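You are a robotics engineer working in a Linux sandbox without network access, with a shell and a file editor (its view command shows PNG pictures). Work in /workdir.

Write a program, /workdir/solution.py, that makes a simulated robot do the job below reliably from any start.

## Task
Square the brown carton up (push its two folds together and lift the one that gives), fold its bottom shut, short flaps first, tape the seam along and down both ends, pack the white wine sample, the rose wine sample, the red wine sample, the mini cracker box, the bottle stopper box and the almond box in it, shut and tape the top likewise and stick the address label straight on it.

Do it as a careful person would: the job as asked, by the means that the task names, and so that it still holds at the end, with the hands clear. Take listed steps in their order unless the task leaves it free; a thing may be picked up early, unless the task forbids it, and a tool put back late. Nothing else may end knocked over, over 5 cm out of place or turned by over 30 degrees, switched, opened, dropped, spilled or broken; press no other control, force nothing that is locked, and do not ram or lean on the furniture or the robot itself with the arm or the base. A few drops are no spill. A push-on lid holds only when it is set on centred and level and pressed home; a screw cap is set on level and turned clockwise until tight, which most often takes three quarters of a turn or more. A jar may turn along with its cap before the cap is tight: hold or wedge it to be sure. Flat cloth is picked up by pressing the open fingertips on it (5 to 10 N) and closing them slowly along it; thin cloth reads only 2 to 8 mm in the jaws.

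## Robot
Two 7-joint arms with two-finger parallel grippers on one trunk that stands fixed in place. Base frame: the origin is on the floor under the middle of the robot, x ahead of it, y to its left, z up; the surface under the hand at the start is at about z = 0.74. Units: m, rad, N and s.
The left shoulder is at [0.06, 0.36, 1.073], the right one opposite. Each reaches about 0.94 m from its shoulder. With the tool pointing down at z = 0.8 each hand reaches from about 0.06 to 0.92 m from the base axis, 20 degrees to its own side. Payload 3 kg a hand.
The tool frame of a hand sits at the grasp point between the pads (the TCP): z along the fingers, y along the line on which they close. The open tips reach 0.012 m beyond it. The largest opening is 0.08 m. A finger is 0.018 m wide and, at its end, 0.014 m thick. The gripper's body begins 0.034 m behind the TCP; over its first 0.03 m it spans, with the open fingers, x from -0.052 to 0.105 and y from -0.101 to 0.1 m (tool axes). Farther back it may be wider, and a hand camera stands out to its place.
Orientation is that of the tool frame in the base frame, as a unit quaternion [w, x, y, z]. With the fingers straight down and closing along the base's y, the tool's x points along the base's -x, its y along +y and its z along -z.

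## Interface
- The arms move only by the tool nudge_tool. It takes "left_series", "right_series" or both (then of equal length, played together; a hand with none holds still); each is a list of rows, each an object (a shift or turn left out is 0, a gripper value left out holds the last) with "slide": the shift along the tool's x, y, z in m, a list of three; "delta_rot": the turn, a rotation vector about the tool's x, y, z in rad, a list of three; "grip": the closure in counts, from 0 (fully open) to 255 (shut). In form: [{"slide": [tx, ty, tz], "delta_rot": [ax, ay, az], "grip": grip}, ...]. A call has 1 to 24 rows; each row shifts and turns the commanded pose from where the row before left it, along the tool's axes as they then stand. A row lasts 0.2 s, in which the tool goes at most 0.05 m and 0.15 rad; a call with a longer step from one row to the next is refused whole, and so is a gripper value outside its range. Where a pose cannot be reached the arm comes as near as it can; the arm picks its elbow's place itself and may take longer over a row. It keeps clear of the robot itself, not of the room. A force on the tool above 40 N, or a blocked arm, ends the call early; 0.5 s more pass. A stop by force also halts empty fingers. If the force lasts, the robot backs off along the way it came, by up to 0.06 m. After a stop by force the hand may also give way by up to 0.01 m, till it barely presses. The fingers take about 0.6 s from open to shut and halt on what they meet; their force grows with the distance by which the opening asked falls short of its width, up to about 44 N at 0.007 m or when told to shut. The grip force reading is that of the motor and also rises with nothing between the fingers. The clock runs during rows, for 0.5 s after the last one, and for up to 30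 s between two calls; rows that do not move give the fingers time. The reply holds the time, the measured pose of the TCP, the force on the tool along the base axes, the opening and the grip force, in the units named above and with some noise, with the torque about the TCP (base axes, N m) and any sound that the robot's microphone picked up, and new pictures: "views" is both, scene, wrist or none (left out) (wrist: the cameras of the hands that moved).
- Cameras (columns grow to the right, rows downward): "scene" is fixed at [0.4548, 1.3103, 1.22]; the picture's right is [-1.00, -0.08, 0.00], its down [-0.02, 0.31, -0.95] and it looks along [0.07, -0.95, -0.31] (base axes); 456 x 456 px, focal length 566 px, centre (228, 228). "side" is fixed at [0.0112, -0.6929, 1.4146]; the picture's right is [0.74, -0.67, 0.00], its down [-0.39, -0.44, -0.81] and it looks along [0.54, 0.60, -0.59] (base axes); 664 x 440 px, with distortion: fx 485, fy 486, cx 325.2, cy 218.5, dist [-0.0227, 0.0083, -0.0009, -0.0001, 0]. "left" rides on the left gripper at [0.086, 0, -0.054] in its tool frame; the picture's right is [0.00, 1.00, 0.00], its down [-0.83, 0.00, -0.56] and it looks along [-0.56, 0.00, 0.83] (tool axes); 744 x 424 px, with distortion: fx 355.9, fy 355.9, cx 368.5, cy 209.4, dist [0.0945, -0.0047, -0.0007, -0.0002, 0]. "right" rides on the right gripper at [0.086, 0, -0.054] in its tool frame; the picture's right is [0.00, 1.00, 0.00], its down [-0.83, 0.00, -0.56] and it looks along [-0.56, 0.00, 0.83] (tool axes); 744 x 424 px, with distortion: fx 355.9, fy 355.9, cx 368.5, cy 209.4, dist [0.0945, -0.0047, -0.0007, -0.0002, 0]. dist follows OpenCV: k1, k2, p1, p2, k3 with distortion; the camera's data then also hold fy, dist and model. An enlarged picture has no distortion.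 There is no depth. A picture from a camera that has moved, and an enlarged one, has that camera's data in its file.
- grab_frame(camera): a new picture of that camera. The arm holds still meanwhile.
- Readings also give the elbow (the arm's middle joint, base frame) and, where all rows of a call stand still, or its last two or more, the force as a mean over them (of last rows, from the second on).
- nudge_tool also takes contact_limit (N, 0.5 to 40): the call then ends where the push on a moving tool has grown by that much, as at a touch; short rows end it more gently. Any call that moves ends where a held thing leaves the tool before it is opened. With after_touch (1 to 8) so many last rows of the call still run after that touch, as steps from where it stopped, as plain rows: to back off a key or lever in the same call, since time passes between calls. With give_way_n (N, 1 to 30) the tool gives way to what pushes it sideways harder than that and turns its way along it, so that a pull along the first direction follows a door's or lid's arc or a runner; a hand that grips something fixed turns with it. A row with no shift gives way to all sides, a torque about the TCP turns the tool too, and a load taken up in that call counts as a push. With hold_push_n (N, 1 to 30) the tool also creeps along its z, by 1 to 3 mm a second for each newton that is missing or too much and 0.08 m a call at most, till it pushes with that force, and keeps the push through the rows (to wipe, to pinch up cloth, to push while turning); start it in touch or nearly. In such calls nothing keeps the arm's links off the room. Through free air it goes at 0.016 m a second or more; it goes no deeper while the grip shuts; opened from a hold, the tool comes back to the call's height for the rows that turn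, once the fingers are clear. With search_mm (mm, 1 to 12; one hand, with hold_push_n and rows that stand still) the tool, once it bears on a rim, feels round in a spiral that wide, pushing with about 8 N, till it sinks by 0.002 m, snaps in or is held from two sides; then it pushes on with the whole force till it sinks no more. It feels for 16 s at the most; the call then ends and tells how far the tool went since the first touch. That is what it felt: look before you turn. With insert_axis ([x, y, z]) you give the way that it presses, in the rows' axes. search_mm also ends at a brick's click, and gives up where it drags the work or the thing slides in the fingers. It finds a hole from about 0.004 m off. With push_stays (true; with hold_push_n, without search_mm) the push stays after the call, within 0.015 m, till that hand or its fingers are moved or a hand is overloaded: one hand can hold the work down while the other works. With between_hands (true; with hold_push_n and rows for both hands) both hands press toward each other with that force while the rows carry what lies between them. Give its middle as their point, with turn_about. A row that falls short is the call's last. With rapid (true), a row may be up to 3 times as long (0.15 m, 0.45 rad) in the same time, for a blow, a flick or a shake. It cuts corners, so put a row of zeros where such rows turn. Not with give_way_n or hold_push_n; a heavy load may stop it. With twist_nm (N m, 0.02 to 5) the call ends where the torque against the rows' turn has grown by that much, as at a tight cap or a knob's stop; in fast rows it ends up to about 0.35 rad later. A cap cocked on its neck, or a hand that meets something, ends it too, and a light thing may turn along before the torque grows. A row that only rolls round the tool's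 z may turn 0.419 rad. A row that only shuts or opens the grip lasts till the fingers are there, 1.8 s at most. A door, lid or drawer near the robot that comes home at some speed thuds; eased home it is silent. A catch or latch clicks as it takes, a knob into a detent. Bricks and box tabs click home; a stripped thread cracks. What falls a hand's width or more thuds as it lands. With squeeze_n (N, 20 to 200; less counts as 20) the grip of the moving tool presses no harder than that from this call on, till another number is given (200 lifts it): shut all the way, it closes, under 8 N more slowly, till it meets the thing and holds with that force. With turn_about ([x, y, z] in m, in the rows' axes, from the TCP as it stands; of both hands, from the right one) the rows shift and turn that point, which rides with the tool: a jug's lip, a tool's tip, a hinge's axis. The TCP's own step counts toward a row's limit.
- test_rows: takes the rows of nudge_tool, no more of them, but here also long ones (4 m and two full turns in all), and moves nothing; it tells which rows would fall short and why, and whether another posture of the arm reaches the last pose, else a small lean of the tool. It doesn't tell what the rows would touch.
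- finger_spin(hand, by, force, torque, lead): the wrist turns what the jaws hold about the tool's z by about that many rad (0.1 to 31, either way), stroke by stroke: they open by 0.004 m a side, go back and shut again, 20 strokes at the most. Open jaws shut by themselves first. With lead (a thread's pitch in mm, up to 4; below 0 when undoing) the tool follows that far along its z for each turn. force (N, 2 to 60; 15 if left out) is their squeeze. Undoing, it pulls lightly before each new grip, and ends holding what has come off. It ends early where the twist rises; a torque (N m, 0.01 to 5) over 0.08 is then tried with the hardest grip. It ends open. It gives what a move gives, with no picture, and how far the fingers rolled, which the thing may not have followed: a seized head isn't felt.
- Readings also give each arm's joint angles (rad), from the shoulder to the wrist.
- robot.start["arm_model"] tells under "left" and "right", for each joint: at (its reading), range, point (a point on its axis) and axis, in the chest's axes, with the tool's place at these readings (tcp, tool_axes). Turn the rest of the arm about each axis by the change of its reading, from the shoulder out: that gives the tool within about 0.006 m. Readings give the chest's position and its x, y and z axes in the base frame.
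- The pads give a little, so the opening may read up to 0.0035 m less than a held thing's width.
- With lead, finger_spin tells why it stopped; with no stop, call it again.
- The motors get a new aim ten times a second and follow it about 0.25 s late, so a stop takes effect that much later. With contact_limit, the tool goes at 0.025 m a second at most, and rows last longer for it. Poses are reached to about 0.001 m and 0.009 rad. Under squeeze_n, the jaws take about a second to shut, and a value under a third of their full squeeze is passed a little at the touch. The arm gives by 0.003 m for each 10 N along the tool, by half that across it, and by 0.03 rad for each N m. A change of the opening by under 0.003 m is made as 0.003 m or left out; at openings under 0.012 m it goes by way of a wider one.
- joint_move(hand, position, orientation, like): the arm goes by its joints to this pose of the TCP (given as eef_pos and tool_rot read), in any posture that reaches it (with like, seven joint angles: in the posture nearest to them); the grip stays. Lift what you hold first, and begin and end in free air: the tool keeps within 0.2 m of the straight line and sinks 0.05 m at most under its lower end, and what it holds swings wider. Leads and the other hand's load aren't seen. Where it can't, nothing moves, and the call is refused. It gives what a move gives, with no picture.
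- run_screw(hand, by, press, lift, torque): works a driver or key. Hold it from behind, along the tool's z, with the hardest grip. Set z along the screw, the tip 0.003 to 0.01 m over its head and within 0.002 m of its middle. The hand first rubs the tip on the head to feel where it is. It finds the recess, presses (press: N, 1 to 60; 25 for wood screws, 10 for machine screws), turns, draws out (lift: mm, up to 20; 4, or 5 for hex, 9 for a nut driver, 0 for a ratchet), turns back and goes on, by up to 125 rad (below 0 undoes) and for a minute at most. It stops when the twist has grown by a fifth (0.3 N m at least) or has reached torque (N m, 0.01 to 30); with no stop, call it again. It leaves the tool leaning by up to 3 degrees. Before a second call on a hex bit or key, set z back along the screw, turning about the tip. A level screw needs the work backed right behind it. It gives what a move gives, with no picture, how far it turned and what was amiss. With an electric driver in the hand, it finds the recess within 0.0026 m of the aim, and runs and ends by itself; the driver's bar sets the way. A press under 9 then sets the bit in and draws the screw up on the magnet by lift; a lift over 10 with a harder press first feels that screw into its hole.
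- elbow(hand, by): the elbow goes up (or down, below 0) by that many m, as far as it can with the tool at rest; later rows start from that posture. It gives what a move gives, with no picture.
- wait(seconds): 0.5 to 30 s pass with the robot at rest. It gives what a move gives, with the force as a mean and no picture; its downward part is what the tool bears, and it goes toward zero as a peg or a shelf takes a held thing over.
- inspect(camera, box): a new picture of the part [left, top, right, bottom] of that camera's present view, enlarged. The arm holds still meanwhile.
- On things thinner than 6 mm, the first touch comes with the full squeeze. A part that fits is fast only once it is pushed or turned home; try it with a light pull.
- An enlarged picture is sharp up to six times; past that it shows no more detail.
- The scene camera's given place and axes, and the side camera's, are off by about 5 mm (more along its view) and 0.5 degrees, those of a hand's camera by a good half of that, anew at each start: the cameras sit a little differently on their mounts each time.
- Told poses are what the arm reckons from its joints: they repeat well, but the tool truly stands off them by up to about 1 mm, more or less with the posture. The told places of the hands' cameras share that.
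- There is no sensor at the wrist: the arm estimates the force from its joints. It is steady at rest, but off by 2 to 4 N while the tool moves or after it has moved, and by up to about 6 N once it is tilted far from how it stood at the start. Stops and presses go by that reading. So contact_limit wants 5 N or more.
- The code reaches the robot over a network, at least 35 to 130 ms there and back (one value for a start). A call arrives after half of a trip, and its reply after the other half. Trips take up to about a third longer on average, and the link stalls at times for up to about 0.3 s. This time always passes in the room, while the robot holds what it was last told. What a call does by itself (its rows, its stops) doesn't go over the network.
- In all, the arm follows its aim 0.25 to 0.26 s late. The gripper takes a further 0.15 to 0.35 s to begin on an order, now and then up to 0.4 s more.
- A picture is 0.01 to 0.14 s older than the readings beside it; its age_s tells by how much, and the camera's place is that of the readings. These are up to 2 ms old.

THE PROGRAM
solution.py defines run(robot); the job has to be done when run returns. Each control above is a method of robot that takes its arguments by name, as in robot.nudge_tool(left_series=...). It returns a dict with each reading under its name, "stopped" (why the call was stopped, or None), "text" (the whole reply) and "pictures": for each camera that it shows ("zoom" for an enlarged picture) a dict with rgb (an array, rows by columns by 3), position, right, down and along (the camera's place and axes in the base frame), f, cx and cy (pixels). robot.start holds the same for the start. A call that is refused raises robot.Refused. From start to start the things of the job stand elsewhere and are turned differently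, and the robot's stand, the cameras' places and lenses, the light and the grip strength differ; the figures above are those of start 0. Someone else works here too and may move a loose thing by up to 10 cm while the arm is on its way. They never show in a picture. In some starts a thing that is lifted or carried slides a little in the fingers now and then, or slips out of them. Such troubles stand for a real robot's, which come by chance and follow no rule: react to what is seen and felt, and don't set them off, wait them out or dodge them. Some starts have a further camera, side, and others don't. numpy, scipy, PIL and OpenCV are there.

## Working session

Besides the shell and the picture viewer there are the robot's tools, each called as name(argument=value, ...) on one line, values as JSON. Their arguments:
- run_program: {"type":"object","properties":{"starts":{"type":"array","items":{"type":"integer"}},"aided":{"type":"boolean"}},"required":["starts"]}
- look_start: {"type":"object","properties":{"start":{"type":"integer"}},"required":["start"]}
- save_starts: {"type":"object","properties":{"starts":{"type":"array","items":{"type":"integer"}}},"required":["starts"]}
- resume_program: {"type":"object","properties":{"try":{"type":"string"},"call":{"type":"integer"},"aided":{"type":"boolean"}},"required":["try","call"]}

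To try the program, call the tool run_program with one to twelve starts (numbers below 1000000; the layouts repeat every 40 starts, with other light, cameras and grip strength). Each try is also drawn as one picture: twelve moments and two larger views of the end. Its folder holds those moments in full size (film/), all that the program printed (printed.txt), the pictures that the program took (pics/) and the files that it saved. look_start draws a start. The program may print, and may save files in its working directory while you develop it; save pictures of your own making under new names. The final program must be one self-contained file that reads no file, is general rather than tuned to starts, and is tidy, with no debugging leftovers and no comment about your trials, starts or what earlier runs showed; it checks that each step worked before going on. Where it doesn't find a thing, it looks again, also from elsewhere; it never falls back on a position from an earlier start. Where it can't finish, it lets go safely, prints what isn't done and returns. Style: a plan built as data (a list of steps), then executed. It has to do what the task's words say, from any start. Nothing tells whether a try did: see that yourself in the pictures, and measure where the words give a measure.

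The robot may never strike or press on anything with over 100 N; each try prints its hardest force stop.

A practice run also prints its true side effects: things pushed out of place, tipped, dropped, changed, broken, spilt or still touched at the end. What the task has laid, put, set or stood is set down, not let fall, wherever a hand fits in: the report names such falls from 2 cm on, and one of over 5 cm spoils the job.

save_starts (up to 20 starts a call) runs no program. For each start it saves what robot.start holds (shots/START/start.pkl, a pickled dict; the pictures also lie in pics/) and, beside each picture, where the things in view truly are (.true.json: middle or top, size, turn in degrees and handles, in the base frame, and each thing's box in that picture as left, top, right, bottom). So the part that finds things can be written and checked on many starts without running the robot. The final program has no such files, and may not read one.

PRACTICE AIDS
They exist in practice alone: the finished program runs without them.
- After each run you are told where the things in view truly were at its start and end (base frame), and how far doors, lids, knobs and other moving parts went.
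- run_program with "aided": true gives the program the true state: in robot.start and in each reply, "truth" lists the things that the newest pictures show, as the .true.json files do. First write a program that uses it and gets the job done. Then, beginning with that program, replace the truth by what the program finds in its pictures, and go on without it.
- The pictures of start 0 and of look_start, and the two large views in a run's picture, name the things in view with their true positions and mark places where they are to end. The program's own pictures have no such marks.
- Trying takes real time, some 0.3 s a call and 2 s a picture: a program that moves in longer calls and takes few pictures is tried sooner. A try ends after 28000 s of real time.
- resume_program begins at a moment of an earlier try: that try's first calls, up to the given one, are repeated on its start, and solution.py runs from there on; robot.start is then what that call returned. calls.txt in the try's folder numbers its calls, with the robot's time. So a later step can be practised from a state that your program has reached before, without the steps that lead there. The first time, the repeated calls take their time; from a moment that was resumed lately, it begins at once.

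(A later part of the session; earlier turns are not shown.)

run_program(starts=[43,14,1,2,5,6,8,10,11,13], aided=true)

```text
start 43: the program ran to its end; ended at 1586 s after 771 calls; force stops 0; side effects: none; picture: runs/082_start43/film.png
truly, at the start (base frame, m): brown carton middle [0.574, 0.198, 0.742], turned -85.0 degrees; white wine sample middle [0.407, 0.44, 0.758], turned -103.0 degrees; brown carton inside top [0.529, 0.195, 0.828], turned -85.0 degrees; rose wine sample middle [0.773, 0.521, 0.758], turned 79.0 degrees; red wine sample middle [0.584, 0.409, 0.758], turned 122.0 degrees; mini cracker box middle [0.739, 0.39, 0.757], turned 109.0 degrees; bottle stopper box middle [0.624, 0.545, 0.756], turned -175.0 degrees; almond box middle [0.81, 0.28, 0.755], turned -96.0 degrees; address label middle [0.654, -0.342, 0.815], turned -85.0 degrees; brown carton back wall middle [0.588, 0.029, 0.752], turned to 178.0 degrees (shut 90.0, open 0.0); brown carton right wall middle [0.591, -0.006, 0.745], turned to 2.0 degrees (shut 90.0, open 0.0); brown carton left bottom flap middle [0.481, 0.226, 0.749], turned to 0.0 degrees (shut 90.0, open 0.0); brown carton back top flap middle [0.681, 0.037, 0.752], turned to 0.0 degrees (shut 90.0, open 0.0); brown carton right top flap middle [0.68, 0.002, 0.745], turned to -0.0 degrees (shut 90.0, open 0.0); red tape gun middle [0.625, -0.188, 0.769], turned 5.0 degrees; brown carton back bottom flap middle [0.494, 0.021, 0.752], turned to 0.0 degrees (shut 90.0, open 0.0)
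truly, at the end (base frame, m): brown carton middle [0.537, 0.273, 0.876], turned -175.0 degrees; white wine sample middle [0.407, 0.44, 0.758], turned -103.0 degrees; brown carton inside top [0.544, 0.186, 0.921], turned -175.0 degrees; rose wine sample middle [0.773, 0.521, 0.758], turned 79.0 degrees; red wine sample middle [0.584, 0.409, 0.758], turned 122.0 degrees; mini cracker box middle [0.739, 0.39, 0.757], turned 109.0 degrees; bottle stopper box middle [0.624, 0.545, 0.756], turned -175.0 degrees; almond box middle [0.81, 0.28, 0.755], turned -96.0 degrees; address label middle [0.654, -0.342, 0.815], turned -85.0 degrees; brown carton front bottom flap middle [0.54, 0.23, 0.927], turned to 90.1 degrees (shut 90.0, open 0.0); brown carton right bottom flap middle [0.465, 0.179, 0.923], turned to 89.8 degrees (shut 90.0, open 0.0); brown carton right wall middle [0.422, 0.176, 0.876], turned to 89.7 degrees (shut 90.0, open 0.0); brown carton left bottom flap middle [0.622, 0.193, 0.923], turned to 89.8 degrees (shut 90.0, open 0.0); brown carton back bottom flap middle [0.547, 0.143, 0.927], turned to 90.0 degrees (shut 90.0, open 0.0); brown carton front top flap middle [0.537, 0.272, 0.783], turned to 0.7 degrees (shut 90.0, open 0.0); brown carton left wall middle [0.665, 0.196, 0.876], turned to 89.7 degrees (shut 90.0, open 0.0)
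truly, parts that move: brown carton back wall turns from 90 (shut) to 0 (open) degrees: 178 at the start, 45.4 to 178 on the way, 90.3 at the end; brown carton right wall turns from 90 (shut) to 0 (open) degrees: 2 at the start, 2 to 134.6 on the way, 89.7 at the end; brown carton left bottom flap turns from 90 (shut) to 0 (open) degrees: 0 at the start, 0 to 122.2 on the way, 89.8 at the end; brown carton back top flap turns from 90 (shut) to 0 (open) degrees: 0 at the start, 0 to 1.3 on the way, 0.6 at the end; brown carton right top flap turns from 90 (shut) to 0 (open) degrees: -0 at the start, -0 to -0 on the way, 0 at the end; brown carton back bottom flap turns from 90 (shut) to 0 (open) degrees: 0 at the start, -2.7 to 90.3 on the way, 90 at the end; brown carton right bottom flap turns from 90 (shut) to 0 (open) degrees: -0 at the start, -0 to 119 on the way, 89.8 at the end; brown carton left top flap turns from 90 (shut) to 0 (open) degrees: 0 at the start, 0 to 1.1 on the way, 1.1 at the end
tape the bottom: the tape has a gap
tape the bottom: the tape has a gap
The tape gun has slid in the hand, and is taken anew.
tape the bottom: the tape has a gap
The tape gun has slid in the hand, and is taken anew.
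tape the bottom: the tape has a gap
tape the bottom: stopped in row 9 (right hand): the held thing left the tool; the commanded pose is now the measured one
tape the bottom: the tape gun does not lie ready
The tape gun has slid in the hand, and is taken anew.
tape the bottom: stopped in row 14 (right hand): the held thing left the tool; the commanded pose is now the measured one
tape the bottom: the tape has a gap
tape the bottom: the tape has a gap
tape the bottom: the tape has a gap

start 14: the program ran to its end; ended at 1061 s after 546 calls; force stops 0; side effects: none; picture: runs/082_start14/film.png
truly, at the start (base frame, m): brown carton middle [0.612, 0.277, 0.742], turned 4.0 degrees; white wine sample middle [0.696, 0.67, 0.758], turned -122.0 degrees; brown carton inside top [0.615, 0.233, 0.828], turned 4.0 degrees; rose wine sample middle [0.512, 0.684, 0.758], turned 1.0 degrees; red wine sample middle [0.778, 0.524, 0.758], turned 143.0 degrees; mini cracker box middle [0.621, 0.503, 0.757], turned -152.0 degrees; bottle stopper box middle [0.572, 0.609, 0.756], turned 177.0 degrees; almond box middle [0.472, 0.48, 0.755], turned -46.0 degrees; address label middle [0.723, -0.249, 0.815], turned -77.0 degrees; brown carton left bottom flap middle [0.583, 0.185, 0.749], turned to 0.0 degrees (shut 90.0, open 0.0); red tape gun middle [0.719, -0.028, 0.769], turned -7.0 degrees; brown carton front bottom flap middle [0.618, 0.183, 0.742], turned to 0.0 degrees (shut 90.0, open 0.0); brown carton left wall middle [0.577, 0.275, 0.749], turned to 2.0 degrees (shut 90.0, open 0.0); brown carton back bottom flap middle [0.788, 0.196, 0.752], turned to 0.0 degrees (shut 90.0, open 0.0); label feeder middle [0.748, -0.243, 0.777], turned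 -77.0 degrees; brown carton left top flap middle [0.57, 0.364, 0.749], turned to 0.0 degrees (shut 90.0, open 0.0)
truly, at the end (base frame, m): brown carton middle [0.557, 0.348, 0.792], turned -6.0 degrees; white wine sample middle [0.641, 0.231, 0.765], turned 85.0 degrees; brown carton inside top [0.548, 0.262, 0.748], turned -6.0 degrees; rose wine sample middle [0.448, 0.252, 0.765], turned -96.0 degrees; red wine sample middle [0.606, 0.237, 0.765], turned 85.0 degrees; mini cracker box middle [0.487, 0.25, 0.764], turned 84.0 degrees; bottle stopper box middle [0.548, 0.243, 0.759], turned 84.0 degrees; almond box middle [0.547, 0.243, 0.79], turned -96.0 degrees; address label middle [0.551, 0.218, 0.845], turned -94.0 degrees; brown carton left top flap middle [0.471, 0.27, 0.839], turned to 89.9 degrees (shut 90.0, open 0.0); brown carton front top flap middle [0.553, 0.305, 0.843], turned to 90.2 degrees (shut 90.0, open 0.0); brown carton left wall middle [0.428, 0.274, 0.792], turned to 89.6 degrees (shut 90.0, open 0.0); brown carton back top flap middle [0.545, 0.218, 0.843], turned to 90.2 degrees (shut 90.0, open 0.0); brown carton right top flap middle [0.627, 0.254, 0.839], turned to 89.9 degrees (shut 90.0, open 0.0); brown carton left bottom flap middle [0.471, 0.27, 0.745], turned to 89.7 degrees (shut 90.0, open 0.0); brown carton front bottom flap middle [0.553, 0.305, 0.742], turned to 90.0 degrees (shut 90.0, open 0.0)
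truly, parts that move: brown carton left bottom flap turns from 90 (shut) to 0 (open) degrees: 0 at the start, 0 to 120.4 on the way, 89.7 at the end; brown carton front bottom flap turns from 90 (shut) to 0 (open) degrees: 0 at the start, -1.5 to 90.3 on the way, 90 at the end; brown carton left wall turns from 90 (shut) to 0 (open) degrees: 2 at the start, 2 to 134.4 on the way, 89.6 at the end; brown carton back bottom flap turns from 90 (shut) to 0 (open) degrees: 0 at the start, -3 to 90.3 on the way, 90 at the end; brown carton left top flap turns from 90 (shut) to 0 (open) degrees: 0 at the start, -1.5 to 119.6 on the way, 89.9 at the end; brown carton front top flap turns from 90 (shut) to 0 (open) degrees: 0 at the start, -0.7 to 90.3 on the way, 90.2 at the end; brown carton back top flap turns from 90 (shut) to 0 (open) degrees: 0 at the start, -0.2 to 90.3 on the way, 90.2 at the end; brown carton right top flap turns from 90 (shut) to 0 (open) degrees: -0 at the start, -0 to 119.5 on the way, 89.9 at the end

start 1: the program ran to its end; ended at 1448 s after 755 calls; force stops 0; side effects: none; picture: runs/082_start1/film.png
truly, at the start (base frame, m): brown carton middle [0.494, -0.044, 0.742], turned -94.0 degrees; white wine sample middle [0.416, 0.172, 0.758], turned 27.0 degrees; brown carton inside top [0.449, -0.041, 0.828], turned -94.0 degrees; rose wine sample middle [0.555, 0.137, 0.758], turned 42.0 degrees; red wine sample middle [0.727, 0.171, 0.758], turned 58.0 degrees; mini cracker box middle [0.575, 0.282, 0.757], turned -118.0 degrees; bottle stopper box middle [0.49, 0.395, 0.756], turned 162.0 degrees; almond box middle [0.68, 0.338, 0.755], turned 25.0 degrees; address label middle [0.578, -0.606, 0.815],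 turned -87.0 degrees; brown carton back top flap middle [0.577, -0.219, 0.752], turned to 0.0 degrees (shut 90.0, open 0.0); red tape gun middle [0.64, -0.373, 0.769], turned 20.0 degrees; brown carton right top flap middle [0.571, -0.254, 0.745], turned to -0.0 degrees (shut 90.0, open 0.0); brown carton back wall middle [0.483, -0.213, 0.752], turned to 178.0 degrees (shut 90.0, open 0.0); brown carton right wall middle [0.481, -0.249, 0.745], turned to 2.0 degrees (shut 90.0, open 0.0); brown carton front top flap middle [0.588, -0.05, 0.742], turned to 0.0 degrees (shut 90.0, open 0.0); brown carton left top flap middle [0.586, -0.014, 0.749], turned to 0.0 degrees (shut 90.0, open 0.0)
truly, at the end (base frame, m): brown carton middle [0.532, 0.274, 0.876], turned 179.0 degrees; white wine sample middle [0.591, 0.425, 0.758], turned 90.0 degrees; brown carton inside top [0.53, 0.187, 0.921], turned 179.0 degrees; rose wine sample middle [0.766, 0.075, 0.758], turned 45.0 degrees; red wine sample middle [0.765, 0.199, 0.758], turned 45.0 degrees; mini cracker box middle [0.664, 0.45, 0.757], turned -90.0 degrees; bottle stopper box middle [0.49, 0.395, 0.756], turned 162.0 degrees; almond box middle [0.68, 0.338, 0.755], turned 25.0 degrees; address label middle [0.578, -0.606, 0.815], turned -87.0 degrees; brown carton front bottom flap middle [0.531, 0.239, 0.953], turned to 52.9 degrees (shut 90.0, open 0.0); brown carton back bottom flap middle [0.529, 0.134, 0.953], turned to 52.8 degrees (shut 90.0, open 0.0); brown carton right bottom flap middle [0.451, 0.188, 0.925], turned to 87.6 degrees (shut 90.0, open 0.0); brown carton back wall middle [0.528, 0.1, 0.876], turned to 90.2 degrees (shut 90.0, open 0.0); brown carton left bottom flap middle [0.609,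 0.185, 0.925], turned to 87.6 degrees (shut 90.0, open 0.0); brown carton right wall middle [0.408, 0.189, 0.876], turned to 89.8 degrees (shut 90.0, open 0.0); brown carton left wall middle [0.652, 0.184, 0.876], turned to 89.8 degrees (shut 90.0, open 0.0)
truly, parts that move: brown carton back top flap turns from 90 (shut) to 0 (open) degrees: 0 at the start, -0.4 to 3.5 on the way, 2.2 at the end; brown carton right top flap turns from 90 (shut) to 0 (open) degrees: -0 at the start, -0 to -0 on the way, -0 at the end; brown carton back wall turns from 90 (shut) to 0 (open) degrees: 178 at the start, 45 to 178 on the way, 90.2 at the end; brown carton right wall turns from 90 (shut) to 0 (open) degrees: 2 at the start, 2 to 135 on the way, 89.8 at the end; brown carton front top flap turns from 90 (shut) to 0 (open) degrees: 0 at the start, 0 to 2.1 on the way, 0.7 at the end; brown carton left top flap turns from 90 (shut) to 0 (open) degrees: 0 at the start, 0 to 0 on the way, 0 at the end; brown carton back bottom flap turns from 90 (shut) to 0 (open) degrees: 0 at the start, -2.9 to 90.3 on the way, 52.8 at the end; brown carton right bottom flap turns from 90 (shut) to 0 (open) degrees: -0 at the start, -0 to 117.6 on the way, 87.6 at the end
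make room: stopped in row 12 (left hand): the held thing left the tool; the commanded pose is now the measured one
make room: stopped in row 6 (left hand): the held thing left the tool; the commanded pose is now the measured one
The tape gun has slid in the hand, and is taken anew.
tape the bottom: stopped in row 14 (right hand): the held thing left the tool; the commanded pose is now the measured one
tape the bottom: stopped in row 6 (right hand): the held thing left the tool; the commanded pose is now the measured one
tape the bottom: stopped in row 8 (right hand): the held thing left the tool; the commanded pose is now the measured one
The tape gun has slid in the hand, and is taken anew.
tape the bottom: the tape has a gap
The tape gun has slid in the hand, and is taken anew.
tape the bottom: the tape has a gap
The tape gun has slid in the hand, and is taken anew.
tape the bottom: the tape has a gap
The tape gun has slid in the hand, and is taken anew.
tape the bottom: the tape has a gap
The tape gun has slid in the hand, and is taken anew.
tape the bottom: stopped in row 7 (right hand): the held thing left the tool; the commanded pose is now the measured one
The tape gun has slid in the hand, and is taken anew.
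tape the bottom: the tape has a gap
The tape gun has slid in the hand, and is taken anew.
tape the bottom: the tape has a gap

start 2: the program ran to its end; ended at 1076 s after 546 calls; force stops 0; side effects: none; picture: runs/082_start2/film.png
truly, at the start (base frame, m): brown carton middle [0.613, 0.074, 0.742], turned -88.0 degrees; white wine sample middle [0.78, 0.258, 0.758], turned -103.0 degrees; brown carton inside top [0.568, 0.073, 0.828], turned -88.0 degrees; rose wine sample middle [0.692, 0.31, 0.758], turned -144.0 degrees; red wine sample middle [0.553, 0.422, 0.758], turned 131.0 degrees; mini cracker box middle [0.817, 0.355, 0.757], turned 162.0 degrees; bottle stopper box middle [0.897, 0.231, 0.756], turned -149.0 degrees; almond box middle [0.844, 0.14, 0.755], turned -107.0 degrees; address label middle [0.508, -0.448, 0.815], turned -98.0 degrees; brown carton right top flap middle [0.708, -0.128, 0.745], turned to -0.0 degrees (shut 90.0, open 0.0); red tape gun middle [0.583, -0.296, 0.769], turned -6.0 degrees; brown carton back wall middle [0.618, -0.096, 0.752], turned to 178.0 degrees (shut 90.0, open 0.0); brown carton back top flap middle [0.711, -0.093, 0.752], turned to 0.0 degrees (shut 90.0, open 0.0); brown carton right bottom flap middle [0.529, -0.133, 0.745], turned to -0.0 degrees (shut 90.0, open 0.0); brown carton back bottom flap middle [0.524, -0.098, 0.752], turned to 0.0 degrees (shut 90.0, open 0.0); brown carton front top flap middle [0.707, 0.077, 0.742], turned to 0.0 degrees (shut 90.0, open 0.0)
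truly, at the end (base frame, m): brown carton middle [0.563, 0.261, 0.792], turned -6.0 degrees; white wine sample middle [0.65, 0.143, 0.765], turned 84.0 degrees; brown carton inside top [0.553, 0.175, 0.748], turned -6.0 degrees; rose wine sample middle [0.456, 0.165, 0.765], turned -96.0 degrees; red wine sample middle [0.614, 0.148, 0.765], turned 84.0 degrees; mini cracker box middle [0.495, 0.16, 0.764], turned 84.0 degrees; bottle stopper box middle [0.558, 0.155, 0.759], turned 84.0 degrees; almond box middle [0.554, 0.156, 0.79], turned 84.0 degrees; address label middle [0.555, 0.132, 0.845], turned -94.0 degrees; label feeder middle [0.534, -0.452, 0.777], turned -98.0 degrees; brown carton front top flap middle [0.558, 0.218, 0.843], turned to 90.2 degrees (shut 90.0, open 0.0); brown carton left top flap middle [0.475, 0.184, 0.839], turned to 89.9 degrees (shut 90.0, open 0.0); brown carton left wall middle [0.432, 0.188, 0.792], turned to 89.7 degrees (shut 90.0, open 0.0); red tape gun middle [0.584, -0.296, 0.769], turned -6.0 degrees
truly, parts that move: brown carton right top flap turns from 90 (shut) to 0 (open) degrees: -0 at the start, -0 to 120.8 on the way, 89.9 at the end; brown carton back wall turns from 90 (shut) to 0 (open) degrees: 178 at the start, 45.8 to 178 on the way, 90.3 at the end; brown carton back top flap turns from 90 (shut) to 0 (open) degrees: 0 at the start, 0 to 90.3 on the way, 90.1 at the end; brown carton right bottom flap turns from 90 (shut) to 0 (open) degrees: -0 at the start, -0 to 119.9 on the way, 89.7 at the end; brown carton back bottom flap turns from 90 (shut) to 0 (open) degrees: 0 at the start, -3 to 90.3 on the way, 90 at the end; brown carton front top flap turns from 90 (shut) to 0 (open) degrees: 0 at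 the start, -1.5 to 90.3 on the way, 90.2 at the end; brown carton right wall turns from 90 (shut) to 0 (open) degrees: 2 at the start, 2 to 134.2 on the way, 89.7 at the end; brown carton left wall turns from 90 (shut) to 0 (open) degrees: 2 at the start, 2 to 113.6 on the way, 89.7 at the end

start 5: the program ran to its end; ended at 1146 s after 593 calls; force stops 0; side effects: none; picture: runs/082_start5/film.png
truly, at the start (base frame, m): brown carton middle [0.606, 0.149, 0.742], turned -78.0 degrees; white wine sample middle [0.471, 0.411, 0.758], turned -72.0 degrees; brown carton inside top [0.563, 0.139, 0.828], turned -78.0 degrees; rose wine sample middle [0.709, 0.468, 0.758], turned -19.0 degrees; red wine sample middle [0.872, 0.068, 0.758], turned -150.0 degrees; mini cracker box middle [0.793, 0.328, 0.757], turned 31.0 degrees; bottle stopper box middle [0.814, 0.17, 0.756], turned -12.0 degrees; almond box middle [0.584, 0.495, 0.755], turned 56.0 degrees; address label middle [0.757, -0.42, 0.815], turned -95.0 degrees; brown carton back bottom flap middle [0.552, -0.037, 0.752], turned to 0.0 degrees (shut 90.0, open 0.0); brown carton right bottom flap middle [0.563, -0.071, 0.745], turned to -0.0 degrees (shut 90.0, open 0.0); brown carton left bottom flap middle [0.511, 0.164, 0.749], turned to 0.0 degrees (shut 90.0, open 0.0); brown carton left wall middle [0.599, 0.183, 0.749], turned to 2.0 degrees (shut 90.0, open 0.0); brown carton front bottom flap middle [0.515, 0.128, 0.742], turned to 0.0 degrees (shut 90.0, open 0.0); brown carton back wall middle [0.643, -0.017, 0.752], turned to 178.0 degrees (shut 90.0, open 0.0); brown carton left top flap middle [0.687, 0.202, 0.749], turned to 0.0 degrees (shut 90.0, open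 0.0)
truly, at the end (base frame, m): brown carton middle [0.568, 0.249, 0.792], turned 0.0 degrees; brown carton inside top [0.568, 0.163, 0.748], turned 0.0 degrees; rose wine sample middle [0.469, 0.143, 0.765], turned -91.0 degrees; red wine sample middle [0.628, 0.145, 0.765], turned 91.0 degrees; mini cracker box middle [0.508, 0.143, 0.764], turned -91.0 degrees; bottle stopper box middle [0.569, 0.143, 0.759], turned 90.0 degrees; address label middle [0.573, 0.121, 0.845], turned -89.0 degrees; brown carton front top flap middle [0.568, 0.206, 0.843], turned to 90.2 degrees (shut 90.0, open 0.0); brown carton left top flap middle [0.489, 0.163, 0.839], turned to 89.9 degrees (shut 90.0, open 0.0)
truly, parts that move: brown carton back bottom flap turns from 90 (shut) to 0 (open) degrees: 0 at the start, -2.7 to 90.3 on the way, 90 at the end; brown carton right bottom flap turns from 90 (shut) to 0 (open) degrees: -0 at the start, -0 to 117.3 on the way, 89.7 at the end; brown carton left bottom flap turns from 90 (shut) to 0 (open) degrees: 0 at the start, 0 to 120.5 on the way, 89.7 at the end; brown carton left wall turns from 90 (shut) to 0 (open) degrees: 2 at the start, 2 to 113.5 on the way, 89.9 at the end; brown carton front bottom flap turns from 90 (shut) to 0 (open) degrees: 0 at the start, -1.4 to 90.3 on the way, 90 at the end; brown carton back wall turns from 90 (shut) to 0 (open) degrees: 178 at the start, 45 to 178 on the way, 90.1 at the end; brown carton left top flap turns from 90 (shut) to 0 (open) degrees: 0 at the start, -1.4 to 119.5 on the way, 89.9 at the end; brown carton front top flap turns from 90 (shut) to 0 (open) degrees: 0 at the start, -1.5 to 90.3 on the way, 90.2 at the end
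tape the bottom: stopped in row 8 (right hand): the held thing left the tool; the commanded pose is now the measured one
pack the almond box: stopped in row 6 (left hand): the held thing left the tool; the commanded pose is now the measured one

start 6: the program ran to its end; ended at 1358 s after 728 calls; force stops 2, the hardest at 43 N; side effects: none; picture: runs/082_start6/film.png
truly, at the start (base frame, m): brown carton middle [0.545, 0.004, 0.742], turned -122.0 degrees; white wine sample middle [0.583, 0.234, 0.758], turned -27.0 degrees; brown carton inside top [0.508, 0.028, 0.828], turned -122.0 degrees; rose wine sample middle [0.735, -0.094, 0.758], turned 94.0 degrees; red wine sample middle [0.808, 0.113, 0.758], turned 161.0 degrees; mini cracker box middle [0.616, 0.308, 0.757], turned -4.0 degrees; bottle stopper box middle [0.731, 0.337, 0.756], turned 98.0 degrees; almond box middle [0.82, 0.248, 0.755], turned 151.0 degrees; address label middle [0.528, -0.539, 0.815], turned -127.0 degrees; brown carton back top flap middle [0.534, -0.189, 0.752], turned to 0.0 degrees (shut 90.0, open 0.0); brown carton back wall middle [0.455, -0.139, 0.752], turned to 178.0 degrees (shut 90.0, open 0.0); red tape gun middle [0.532, -0.358, 0.769], turned -6.0 degrees; brown carton front top flap middle [0.625, -0.046, 0.742], turned to 0.0 degrees (shut 90.0, open 0.0); brown carton back bottom flap middle [0.375, -0.089, 0.752], turned to 0.0 degrees (shut 90.0, open 0.0); brown carton right bottom flap middle [0.36, -0.121, 0.745], turned to -0.0 degrees (shut 90.0, open 0.0); brown carton left top flap middle [0.64, -0.014, 0.749], turned to 0.0 degrees (shut 90.0, open 0.0)
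truly, at the end (base frame, m): brown carton middle [0.537, 0.258, 0.792], turned -4.0 degrees; white wine sample middle [0.625, 0.141, 0.765], turned -94.0 degrees; brown carton inside top [0.53, 0.171, 0.748], turned -4.0 degrees; rose wine sample middle [0.43, 0.155, 0.765], turned 86.0 degrees; red wine sample middle [0.589, 0.144, 0.765], turned -94.0 degrees; mini cracker box middle [0.469, 0.152, 0.764], turned -94.0 degrees; bottle stopper box middle [0.53, 0.143, 0.759], turned -95.0 degrees; almond box middle [0.529, 0.148, 0.79], turned 86.0 degrees; address label middle [0.536, 0.128, 0.845], turned -93.0 degrees; label feeder middle [0.549, -0.555, 0.777], turned -127.0 degrees; brown carton front top flap middle [0.534, 0.215, 0.843], turned to 90.2 degrees (shut 90.0, open 0.0); red tape gun middle [0.532, -0.359, 0.769], turned -7.0 degrees; brown carton left top flap middle [0.452, 0.177, 0.839], turned to 89.9 degrees (shut 90.0, open 0.0); brown carton left wall middle [0.409, 0.18, 0.792], turned to 89.7 degrees (shut 90.0, open 0.0)
truly, parts that move: brown carton back top flap turns from 90 (shut) to 0 (open) degrees: 0 at the start, 0 to 90.3 on the way, 90.2 at the end; brown carton back wall turns from 90 (shut) to 0 (open) degrees: 178 at the start, 46.1 to 178 on the way, 90.3 at the end; brown carton front top flap turns from 90 (shut) to 0 (open) degrees: 0 at the start, -0.1 to 90.3 on the way, 90.2 at the end; brown carton back bottom flap turns from 90 (shut) to 0 (open) degrees: 0 at the start, -2.8 to 90.3 on the way, 90 at the end; brown carton right bottom flap turns from 90 (shut) to 0 (open) degrees: -0 at the start, -0.1 to 120 on the way, 89.7 at the end; brown carton left top flap turns from 90 (shut) to 0 (open) degrees: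 0 at the start, -1.5 to 119.3 on the way, 89.9 at the end; brown carton right top flap turns from 90 (shut) to 0 (open) degrees: -0 at the start, -0.2 to 120.8 on the way, 89.9 at the end; brown carton right wall turns from 90 (shut) to 0 (open) degrees: 2 at the start, 2 to 133.9 on the way, 89.7 at the end
square the carton up: stopped in row 8 (right hand): the force on the tool passed its limit at 43 N (the readings are from after the stop); the commanded pose is now the measured one
square the carton up: stopped in row 8 (right hand): the force on the tool passed its limit at 41 N (the readings are from after the stop); the commanded pose is now the measured one
square the carton up: the carton does not stay open
pack the almond box: stopped in row 12 (left hand): the held thing left the tool; the commanded pose is now the measured one
The tape gun has slid in the hand, and is taken anew.
tape the top: the tape has a gap

start 8: the program ran to its end; ended at 815 s after 408 calls; force stops 0; side effects: none; picture: runs/082_start8/film.png
truly, at the start (base frame, m): brown carton middle [0.523, 0.191, 0.742], turned -55.0 degrees; white wine sample middle [0.365, 0.31, 0.758], turned 90.0 degrees; brown carton inside top [0.487, 0.165, 0.828], turned -55.0 degrees; rose wine sample middle [0.336, 0.483, 0.758], turned 66.0 degrees; red wine sample middle [0.486, 0.579, 0.758], turned -79.0 degrees; mini cracker box middle [0.472, 0.442, 0.757], turned 86.0 degrees; bottle stopper box middle [0.749, 0.255, 0.756], turned -120.0 degrees; almond box middle [0.67, 0.506, 0.755], turned -95.0 degrees; address label middle [0.537, -0.383, 0.815], turned -62.0 degrees; brown carton back bottom flap middle [0.544, -0.003, 0.752], turned to 0.0 degrees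 (shut 90.0, open 0.0); brown carton right bottom flap middle [0.567, -0.029, 0.745], turned to -0.0 degrees (shut 90.0, open 0.0); brown carton back wall middle [0.621, 0.051, 0.752], turned to 178.0 degrees (shut 90.0, open 0.0); brown carton front bottom flap middle [0.446, 0.137, 0.742], turned to 0.0 degrees (shut 90.0, open 0.0); brown carton back top flap middle [0.697, 0.105, 0.752], turned to 0.0 degrees (shut 90.0, open 0.0); brown carton left bottom flap middle [0.429, 0.168, 0.749], turned to 0.0 degrees (shut 90.0, open 0.0); red tape gun middle [0.674, -0.146, 0.769], turned 0.0 degrees
truly, at the end (base frame, m): brown carton middle [0.553, 0.249, 0.792], turned 1.0 degrees; white wine sample middle [0.61, 0.143, 0.765], turned 90.0 degrees; brown carton inside top [0.554, 0.162, 0.748], turned 1.0 degrees; rose wine sample middle [0.336, 0.483, 0.758], turned 66.0 degrees; red wine sample middle [0.486, 0.579, 0.758], turned -79.0 degrees; mini cracker box middle [0.589, 0.575, 0.757], turned 90.0 degrees; bottle stopper box middle [0.749, 0.255, 0.756], turned -120.0 degrees; almond box middle [0.67, 0.506, 0.755], turned -95.0 degrees; address label middle [0.537, -0.383, 0.815], turned -62.0 degrees; brown carton front top flap middle [0.553, 0.249, 0.886], turned to -0.7 degrees (shut 90.0, open 0.0); brown carton left top flap middle [0.431, 0.16, 0.882], turned to -1.5 degrees (shut 90.0, open 0.0); label feeder middle [0.56, -0.37, 0.777], turned -62.0 degrees
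truly, parts that move: brown carton back bottom flap turns from 90 (shut) to 0 (open) degrees: 0 at the start, -2.7 to 90.3 on the way, 90.1 at the end; brown carton right bottom flap turns from 90 (shut) to 0 (open) degrees: -0 at the start, -0.1 to 119.5 on the way, 89.8 at the end; brown carton back wall turns from 90 (shut) to 0 (open) degrees: 178 at the start, 45 to 178 on the way, 90.1 at the end; brown carton front bottom flap turns from 90 (shut) to 0 (open) degrees: 0 at the start, -1.5 to 90.3 on the way, 90.1 at the end; brown carton back top flap turns from 90 (shut) to 0 (open) degrees: 0 at the start, 0 to 1 on the way, 0.2 at the end; brown carton left bottom flap turns from 90 (shut) to 0 (open) degrees: 0 at the start, 0 to 120.9 on the way, 89.8 at the end; brown carton left top flap turns from 90 (shut) to 0 (open) degrees: 0 at the start, -1.5 to 0.3 on the way, -1.5 at the end; brown carton front top flap turns from 90 (shut) to 0 (open) degrees: 0 at the start, -0.7 to 1.4 on the way, -0.7 at the end
make room: the left hand fell short by 0.255 m and 0.79 rad
tape the bottom: the tape has a gap
pack the rose wine sample: stopped in row 3 (left hand): the arm was blocked (arm near the robot's body); the commanded pose is now the measured one
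pack the rose wine sample: stopped in row 3 (left hand): the arm was blocked (arm near the robot's body); the commanded pose is now the measured one
pack the rose wine sample: stopped in row 3 (left hand): the arm was blocked (arm near the robot's body); the commanded pose is now the measured one
pack the rose wine sample: stopped in row 3 (left hand): the arm was blocked (arm near the robot's body); the commanded pose is now the measured one

start 10: the program ran to its end; ended at 1181 s after 627 calls; force stops 0; side effects: none; picture: runs/082_start10/film.png
truly, at the start (base frame, m): brown carton middle [0.6, 0.193, 0.742], turned -102.0 degrees; white wine sample middle [0.585, 0.413, 0.758], turned 132.0 degrees; brown carton inside top [0.556, 0.202, 0.828], turned -102.0 degrees; rose wine sample middle [0.789, 0.319, 0.758], turned -13.0 degrees; red wine sample middle [0.835, 0.215, 0.758], turned 99.0 degrees; mini cracker box middle [0.615, 0.526, 0.757], turned -178.0 degrees; bottle stopper box middle [0.717, 0.44, 0.756], turned -85.0 degrees; almond box middle [0.839, 0.38, 0.755], turned -177.0 degrees; address label middle [0.45, -0.366, 0.815], turned -101.0 degrees; brown carton right bottom flap middle [0.47, 0.011, 0.745], turned to -0.0 degrees (shut 90.0, open 0.0); brown carton back bottom flap middle [0.473, 0.046, 0.752], turned to 0.0 degrees (shut 90.0, open 0.0); brown carton back wall middle [0.565, 0.027, 0.752], turned to 178.0 degrees (shut 90.0, open 0.0); red tape gun middle [0.522, -0.204, 0.769], turned -20.0 degrees; brown carton back top flap middle [0.657, 0.008, 0.752], turned to 0.0 degrees (shut 90.0, open 0.0); brown carton front bottom flap middle [0.508, 0.212, 0.742], turned to 0.0 degrees (shut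 90.0, open 0.0); brown carton left bottom flap middle [0.519, 0.246, 0.749], turned to 0.0 degrees (shut 90.0, open 0.0)
truly, at the end (base frame, m): brown carton middle [0.567, 0.247, 0.792], turned 0.0 degrees; white wine sample middle [0.662, 0.139, 0.765], turned 90.0 degrees; brown carton inside top [0.566, 0.161, 0.748], turned 0.0 degrees; rose wine sample middle [0.466, 0.141, 0.765], turned -91.0 degrees; red wine sample middle [0.626, 0.139, 0.765], turned 90.0 degrees; mini cracker box middle [0.505, 0.141, 0.764], turned 89.0 degrees; bottle stopper box middle [0.566, 0.14, 0.759], turned 89.0 degrees; almond box middle [0.565, 0.141, 0.79], turned 90.0 degrees; address label middle [0.575, 0.118, 0.845], turned -89.0 degrees; label feeder middle [0.475, -0.371, 0.777], turned -101.0 degrees; brown carton front top flap middle [0.566, 0.204, 0.843], turned to 90.2 degrees (shut 90.0, open 0.0); brown carton left top flap middle [0.488, 0.161, 0.839], turned to 89.9 degrees (shut 90.0, open 0.0)
truly, parts that move: brown carton right bottom flap turns from 90 (shut) to 0 (open) degrees: -0 at the start, -0 to 118.2 on the way, 89.7 at the end; brown carton back bottom flap turns from 90 (shut) to 0 (open) degrees: 0 at the start, -2.8 to 90.3 on the way, 90 at the end; brown carton back wall turns from 90 (shut) to 0 (open) degrees: 178 at the start, 45.3 to 178 on the way, 90.1 at the end; brown carton back top flap turns from 90 (shut) to 0 (open) degrees: 0 at the start, 0 to 90.3 on the way, 90.2 at the end; brown carton front bottom flap turns from 90 (shut) to 0 (open) degrees: 0 at the start, -1.5 to 90.3 on the way, 90 at the end; brown carton left bottom flap turns from 90 (shut) to 0 (open) degrees: 0 at the start, 0 to 121.1 on the way, 89.7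 at the end; brown carton left wall turns from 90 (shut) to 0 (open) degrees: 2 at the start, 2 to 112.6 on the way, 89.9 at the end; brown carton left top flap turns from 90 (shut) to 0 (open) degrees: 0 at the start, -1.5 to 120.2 on the way, 89.9 at the end
tape the bottom: stopped in row 13 (right hand): the held thing left the tool; the commanded pose is now the measured one
pack the white wine sample: stopped in row 7 (left hand): the held thing left the tool; the commanded pose is now the measured one
pack the rose wine sample: stopped in row 24 (left hand): the held thing left the tool; the commanded pose is now the measured one

start 11: the program ran to its end; ended at 1053 s after 557 calls; force stops 0; side effects: none; picture: runs/082_start11/film.png
truly, at the start (base frame, m): brown carton middle [0.68, 0.092, 0.742], turned -111.0 degrees; white wine sample middle [0.463, 0.151, 0.758], turned -158.0 degrees; brown carton inside top [0.639, 0.108, 0.828], turned -111.0 degrees; rose wine sample middle [0.464, 0.298, 0.758], turned -112.0 degrees; red wine sample middle [0.756, 0.307, 0.758], turned 147.0 degrees; mini cracker box middle [0.665, 0.452, 0.757], turned 59.0 degrees; bottle stopper box middle [0.589, 0.305, 0.756], turned -42.0 degrees; almond box middle [0.491, 0.49, 0.755], turned 89.0 degrees; address label middle [0.658, -0.504, 0.815], turned -89.0 degrees; brown carton back wall middle [0.618, -0.066, 0.752], turned to 178.0 degrees (shut 90.0, open 0.0); brown carton right wall middle [0.605, -0.099, 0.745], turned to 2.0 degrees (shut 90.0, open 0.0); brown carton back top flap middle [0.706, -0.1, 0.752], turned to 0.0 degrees (shut 90.0, open 0.0); brown carton right top flap middle [0.689, -0.132, 0.745], turned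 to -0.0 degrees (shut 90.0, open 0.0); red tape gun middle [0.666, -0.283, 0.769], turned -7.0 degrees; brown carton right bottom flap middle [0.522, -0.066, 0.745], turned to -0.0 degrees (shut 90.0, open 0.0); brown carton back bottom flap middle [0.531, -0.032, 0.752], turned to 0.0 degrees (shut 90.0, open 0.0)
truly, at the end (base frame, m): brown carton middle [0.542, 0.254, 0.792], turned -1.0 degrees; white wine sample middle [0.638, 0.147, 0.765], turned 90.0 degrees; brown carton inside top [0.541, 0.167, 0.748], turned -1.0 degrees; rose wine sample middle [0.443, 0.148, 0.765], turned 89.0 degrees; red wine sample middle [0.602, 0.148, 0.765], turned 90.0 degrees; mini cracker box middle [0.482, 0.148, 0.764], turned -91.0 degrees; bottle stopper box middle [0.544, 0.148, 0.759], turned -90.0 degrees; almond box middle [0.542, 0.148, 0.79], turned -91.0 degrees; address label middle [0.55, 0.124, 0.845], turned -89.0 degrees; brown carton front top flap middle [0.542, 0.211, 0.843], turned to 90.2 degrees (shut 90.0, open 0.0); brown carton left top flap middle [0.463, 0.168, 0.839], turned to 89.9 degrees (shut 90.0, open 0.0)
truly, parts that move: brown carton back wall turns from 90 (shut) to 0 (open) degrees: 178 at the start, 45 to 178 on the way, 90.2 at the end; brown carton right wall turns from 90 (shut) to 0 (open) degrees: 2 at the start, 2 to 135 on the way, 89.8 at the end; brown carton back top flap turns from 90 (shut) to 0 (open) degrees: 0 at the start, 0 to 90.3 on the way, 90.2 at the end; brown carton right top flap turns from 90 (shut) to 0 (open) degrees: -0 at the start, -0 to 120.5 on the way, 89.9 at the end; brown carton right bottom flap turns from 90 (shut) to 0 (open) degrees: -0 at the start, -0 to 119.3 on the way, 89.7 at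 the end; brown carton back bottom flap turns from 90 (shut) to 0 (open) degrees: 0 at the start, -2.8 to 90.3 on the way, 90 at the end; brown carton left bottom flap turns from 90 (shut) to 0 (open) degrees: 0 at the start, 0 to 120.5 on the way, 89.7 at the end; brown carton front bottom flap turns from 90 (shut) to 0 (open) degrees: 0 at the start, -1.5 to 90.3 on the way, 90 at the end
tape the top: stopped in row 17 (right hand): the held thing left the tool; the commanded pose is now the measured one

start 13: the program ran to its end; ended at 1115 s after 543 calls; force stops 0; side effects: none; picture: runs/082_start13/film.png
truly, at the start (base frame, m): brown carton middle [0.49, 0.014, 0.742], turned -101.0 degrees; white wine sample middle [0.622, 0.412, 0.758], turned -76.0 degrees; brown carton inside top [0.446, 0.022, 0.828], turned -101.0 degrees; rose wine sample middle [0.551, 0.209, 0.758], turned -167.0 degrees; red wine sample middle [0.763, 0.368, 0.758], turned 32.0 degrees; mini cracker box middle [0.514, 0.341, 0.757], turned -121.0 degrees; bottle stopper box middle [0.831, 0.04, 0.756], turned -132.0 degrees; almond box middle [0.712, 0.182, 0.755], turned -64.0 degrees; address label middle [0.511, -0.567, 0.815], turned -114.0 degrees; brown carton back top flap middle [0.551, -0.17, 0.752], turned to 0.0 degrees (shut 90.0, open 0.0); brown carton front top flap middle [0.582, -0.003, 0.742], turned to 0.0 degrees (shut 90.0, open 0.0); brown carton back wall middle [0.459, -0.153, 0.752], turned to 178.0 degrees (shut 90.0, open 0.0); brown carton left top flap middle [0.585, 0.032, 0.749], turned to 0.0 degrees (shut 90.0, open 0.0); brown carton right wall middle [0.452, -0.188, 0.745], turned to 2.0 degrees (shut 90.0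, open 0.0); brown carton left wall middle [0.497, 0.048, 0.749], turned to 2.0 degrees (shut 90.0, open 0.0); red tape gun middle [0.635, -0.343, 0.769], turned -15.0 degrees
truly, at the end (base frame, m): brown carton middle [0.563, 0.226, 0.792], turned 1.0 degrees; white wine sample middle [0.662, 0.122, 0.765], turned 95.0 degrees; brown carton inside top [0.565, 0.139, 0.748], turned 1.0 degrees; rose wine sample middle [0.465, 0.118, 0.765], turned 90.0 degrees; red wine sample middle [0.626, 0.121, 0.765], turned -85.0 degrees; mini cracker box middle [0.504, 0.119, 0.764], turned 90.0 degrees; bottle stopper box middle [0.566, 0.119, 0.759], turned 91.0 degrees; almond box middle [0.565, 0.118, 0.79], turned -89.0 degrees; address label middle [0.572, 0.097, 0.845], turned -89.0 degrees; label feeder middle [0.535, -0.578, 0.777], turned -114.0 degrees; brown carton front top flap middle [0.564, 0.182, 0.843], turned to 90.2 degrees (shut 90.0, open 0.0); brown carton left top flap middle [0.486, 0.137, 0.839], turned to 89.9 degrees (shut 90.0, open 0.0)
truly, parts that move: brown carton back top flap turns from 90 (shut) to 0 (open) degrees: 0 at the start, -0.2 to 90.3 on the way, 90.1 at the end; brown carton front top flap turns from 90 (shut) to 0 (open) degrees: 0 at the start, -1.3 to 90.3 on the way, 90.2 at the end; brown carton back wall turns from 90 (shut) to 0 (open) degrees: 178 at the start, 45.2 to 178 on the way, 90.1 at the end; brown carton left top flap turns from 90 (shut) to 0 (open) degrees: 0 at the start, -1.5 to 118.9 on the way, 89.9 at the end; brown carton right wall turns from 90 (shut) to 0 (open) degrees: 2 at the start, 2 to 134.8 on the way, 89.9 at the end; brown carton left wall turns from 90 (shut) to 0 (open) degrees: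 2 at the start, 2 to 113.6 on the way, 89.9 at the end; brown carton right top flap turns from 90 (shut) to 0 (open) degrees: -0 at the start, -0 to 118.9 on the way, 89.9 at the end; brown carton right bottom flap turns from 90 (shut) to 0 (open) degrees: -0 at the start, -0 to 119.1 on the way, 89.7 at the end
```

```bash
cd /workdir; sh tools/sum.sh 82
```

```text
=== 1 
  !64 (left hand): the held thing left the tool @make_room,clear_items,put_at,carry 
  !176 (left hand): the held thing left the tool @make_room,clear_items,put_at,carry NOTE flaps 0.2 0.2 SLID h-3.0 
  !589 (right hand): the held thing left the tool @tape_seam,put_at,carry 
  !648 (right hand): the held thing left the tool @tape_seam,draw_tape,carry 
  !738 (right hand): the held thing left the tool @tape_seam,draw_tape,carry SLID h-3.0 
  !836 the tape has a gap @tape_seam SLID h-4.5 
  !943 the tape has a gap @tape_seam h-11.3 SLID h-3.0 
  !1049 the tape has a gap @tape_seam SLID h-6.3 
=== 10 NOTE flaps 0.2 0.3 
  !309 (right hand): the held thing left the tool @tape_seam,draw_tape,carry L6 L4 NOTE wall 7 w0.0 snap Tok/ok##... Tok/ok##... 
  !516 (left hand): the held thing left the tool @pack,put_in,carry 
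  !607 (left hand): the held thing left the tool @pack,put_in,carry IN whi 97,-22,25 y0 t0 | ros -98,-20,25 y0 t0 | red 61,-21,25 y0 t0 | min -59,-21,24 y0 t0 | bot 1,-21,20 y0 t0 | alm 0,-21,51 y0 t0 NOTE flaps 0.2 0.1 L6 L5 snap NOTE wall 8 w0.0 snap Tok/ok##### Tok/ok##### LABEL [ 2. -45. 2.] yaw 0.8 tilt 0 DONE
=== 11 NOTE flaps 0.2 0.2 L3 L4 NOTE wall 6 w0.0 snap Tok/ok##... Tok/ok##... IN whi 96,-22,25 y0 t0 | ros -98,-22,25 y0 t0 | red 60,-21,25 y0 t0 | min -59,-22,24 y0 t0 | bot 2,-21,20 y0 t0 | alm 0,-21,51 y0 t0 NOTE flaps 0.1 0.1 L3 L4 NOTE wall 7 w0.0 snap 
  !920 (right hand): the held thing left the tool @tape_seam,put_at,carry Tok/ok##### Tok/ok##### LABEL [ 2. -44. 2.] yaw 0.8 tilt 0 DONE
=== 13 NOTE flaps 0.2 0.2 L6 L4 NOTE wall 7 w0.0 snap Tok/ok##... Tok/ok##... IN whi 97,-20,25 y4 t0 | ros -98,-20,25 y0 t0 | red 61,-20,25 y4 t0 | min -59,-20,24 y0 t0 | bot 1,-21,19 y0 t0 | alm 0,-22,50 y0 t0 NOTE flaps 0.2 0.1 L7 L6 snap NOTE wall 8 w0.0 snap Tok/ok##### Tok/ok##### LABEL [ 2. -44. 2.] yaw 1.1 tilt 0 DONE
=== 14 NOTE flaps 0.2 0.2 L3 L4 NOTE wall 7 w0.1 snap Tok/ok#.... Tok/ok##... IN whi 94,-21,25 y0 t0 | ros -98,-21,25 y0 t0 | red 58,-19,25 y0 t0 | min -59,-19,24 y0 t0 | bot 0,-19,20 y0 t0 | alm 0,-19,51 y0 t0 NOTE flaps 0.1 0.1 L3 L4 snap NOTE wall 6 w0.2 snap Tok/ok##### Tok/ok##### LABEL [ 1. -43. 2.] yaw 1.0 tilt 0 DONE
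=== 2 NOTE flaps 0.1 0.2 h-24.8 L4 L3 NOTE wall 9 w0.2 snap Tok/ok##... Tok/ok#.... IN whi 97,-24,25 y0 t0 | ros -97,-23,25 y0 t0 | red 60,-22,25 y0 t0 | min -58,-23,24 y0 t0 | bot 4,-20,20 y0 t0 | alm 0,-21,51 y0 t0 NOTE flaps 0.1 0.2 h-25.3 L3 L4 snap NOTE wall 11 w0.2 snap Tok/ok##### Tok/ok##### LABEL [ 0. -45. 2.] yaw 1.9 tilt 0 DONE
=== 43 NOTE flaps 0.2 0.2 snap L5 L4 NOTE wall 20 w0.9 snap Tok/.......#####... Tok/............... 
  !368 the tape has a gap @tape_seam Tok/.......#####... Tok/............... L4 L3 snap NOTE wall 20 w0.9 snap Tok/ok##... Tok/.......####.... 
  !505 the tape has a gap @tape_seam Tok/ok##... Tok/.......####.... h-11.0 SLID h-4.5 Tok/ok##... Tok/.......####.... 
  !608 the tape has a gap @tape_seam Tok/ok##... Tok/.......####.... h-11.3 SLID h-3.0 Tok/ok#.... Tok/.......####.... 
  !710 the tape has a gap @tape_seam Tok/ok##... Tok/.......####.... L4 L4 NOTE wall 19 w0.9 snap 
  !816 (right hand): the held thing left the tool @tape_seam,put_at,carry SUPPRESSED the tape gun is not to be seen clear_hands locate Tok/ok##... Tok/.......####.... 
  !988 the tape gun does not lie ready @tape_seam,draw_tape Tok/ok##... Tok/.......####.... drag SLID h-25.8 
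  !1116 (right hand): the held thing left the tool @tape_seam,put_at,carry Tok/ok#.... Tok/.......####.... L3 L3 snap NOTE wall 19 w0.9 snap Tok/ok##... Tok/###....####.... 
  !1303 the tape has a gap @tape_seam Tok/ok##... Tok/###....####.... snap L3 L7 NOTE wall 24 w0.9 snap h-26.8 Tok/ok##... Tok/###....####.... 
=== 5 NOTE flaps 0.2 0.3 
  !300 (right hand): the held thing left the tool @tape_seam,draw_tape,carry L14 L13 L12 L10 L7 h-22.3 h-22.0 L5 NOTE wall 7 w0.0 snap h-22.3 Tok/ok##... Tok/ok#.... 
  !794 (left hand): the held thing left the tool @pack,put_in,carry IN whi 95,-20,25 y0 t0 | ros -98,-21,25 y-1 t0 | red 60,-19,25 y0 t0 | min -59,-21,24 y-1 t0 | bot 1,-21,20 y0 t0 | alm -1,-22,51 y0 t0 NOTE flaps 0.1 0.2 L3 L4 snap NOTE wall 6 w0.0 snap Tok/ok##### Tok/ok##### LABEL [ 1. -42. 2.] yaw 1.1 tilt 0 DONE
=== 6 
  !200 (right hand): the force on the tool passed its limit at 43 N  @square_up,raise_fold 
  !329 the carton does not stay open @square_up NOTE flaps 0.3 0.2 L5 L4 NOTE wall 5 w0.0 snap Tok/ok##... Tok/ok##... 
  !932 (left hand): the held thing left the tool @pack,put_in,carry IN whi 95,-23,25 y0 t0 | ros -99,-22,25 y0 t0 | red 59,-22,25 y0 t0 | min -60,-23,24 y0 t0 | bot 1,-27,20 y0 t0 | alm 0,-22,51 y0 t0 NOTE flaps 0.1 0.1 h-29.8 SLID h-29.8 
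  !1143 the tape has a gap @tape_seam L3 L4 NOTE wall 6 w0.0 snap Tok/ok##### Tok/ok##### LABEL [ 2. -40. 2.] yaw 0.9 tilt 0 DONE
=== 8 
  !53 the left hand fell short by 0.255 m and 0.79 rad @make_room,clear_items,put_at,carry SUPPRESSED stopped in row 5 (left hand): the held thing left NOTE flaps 0.2 0.2 snap L13 L12 L11 L9 L9 L4 NOTE wall 20 w0.9 snap Tok/.......####.... Tok/ok##... 
  !483 the tape has a gap @tape_seam Tok/.......####.... Tok/ok##... L4 L3 NOTE wall 16 w0.9 snap Tok/ok#.... Tok/ok##... 
  !739 (left hand): the arm was blocked (arm near the robot's body) @pack,take 
  !806 (left hand): the arm was blocked (arm near the robot's body) @pack,take GAVE UP
```

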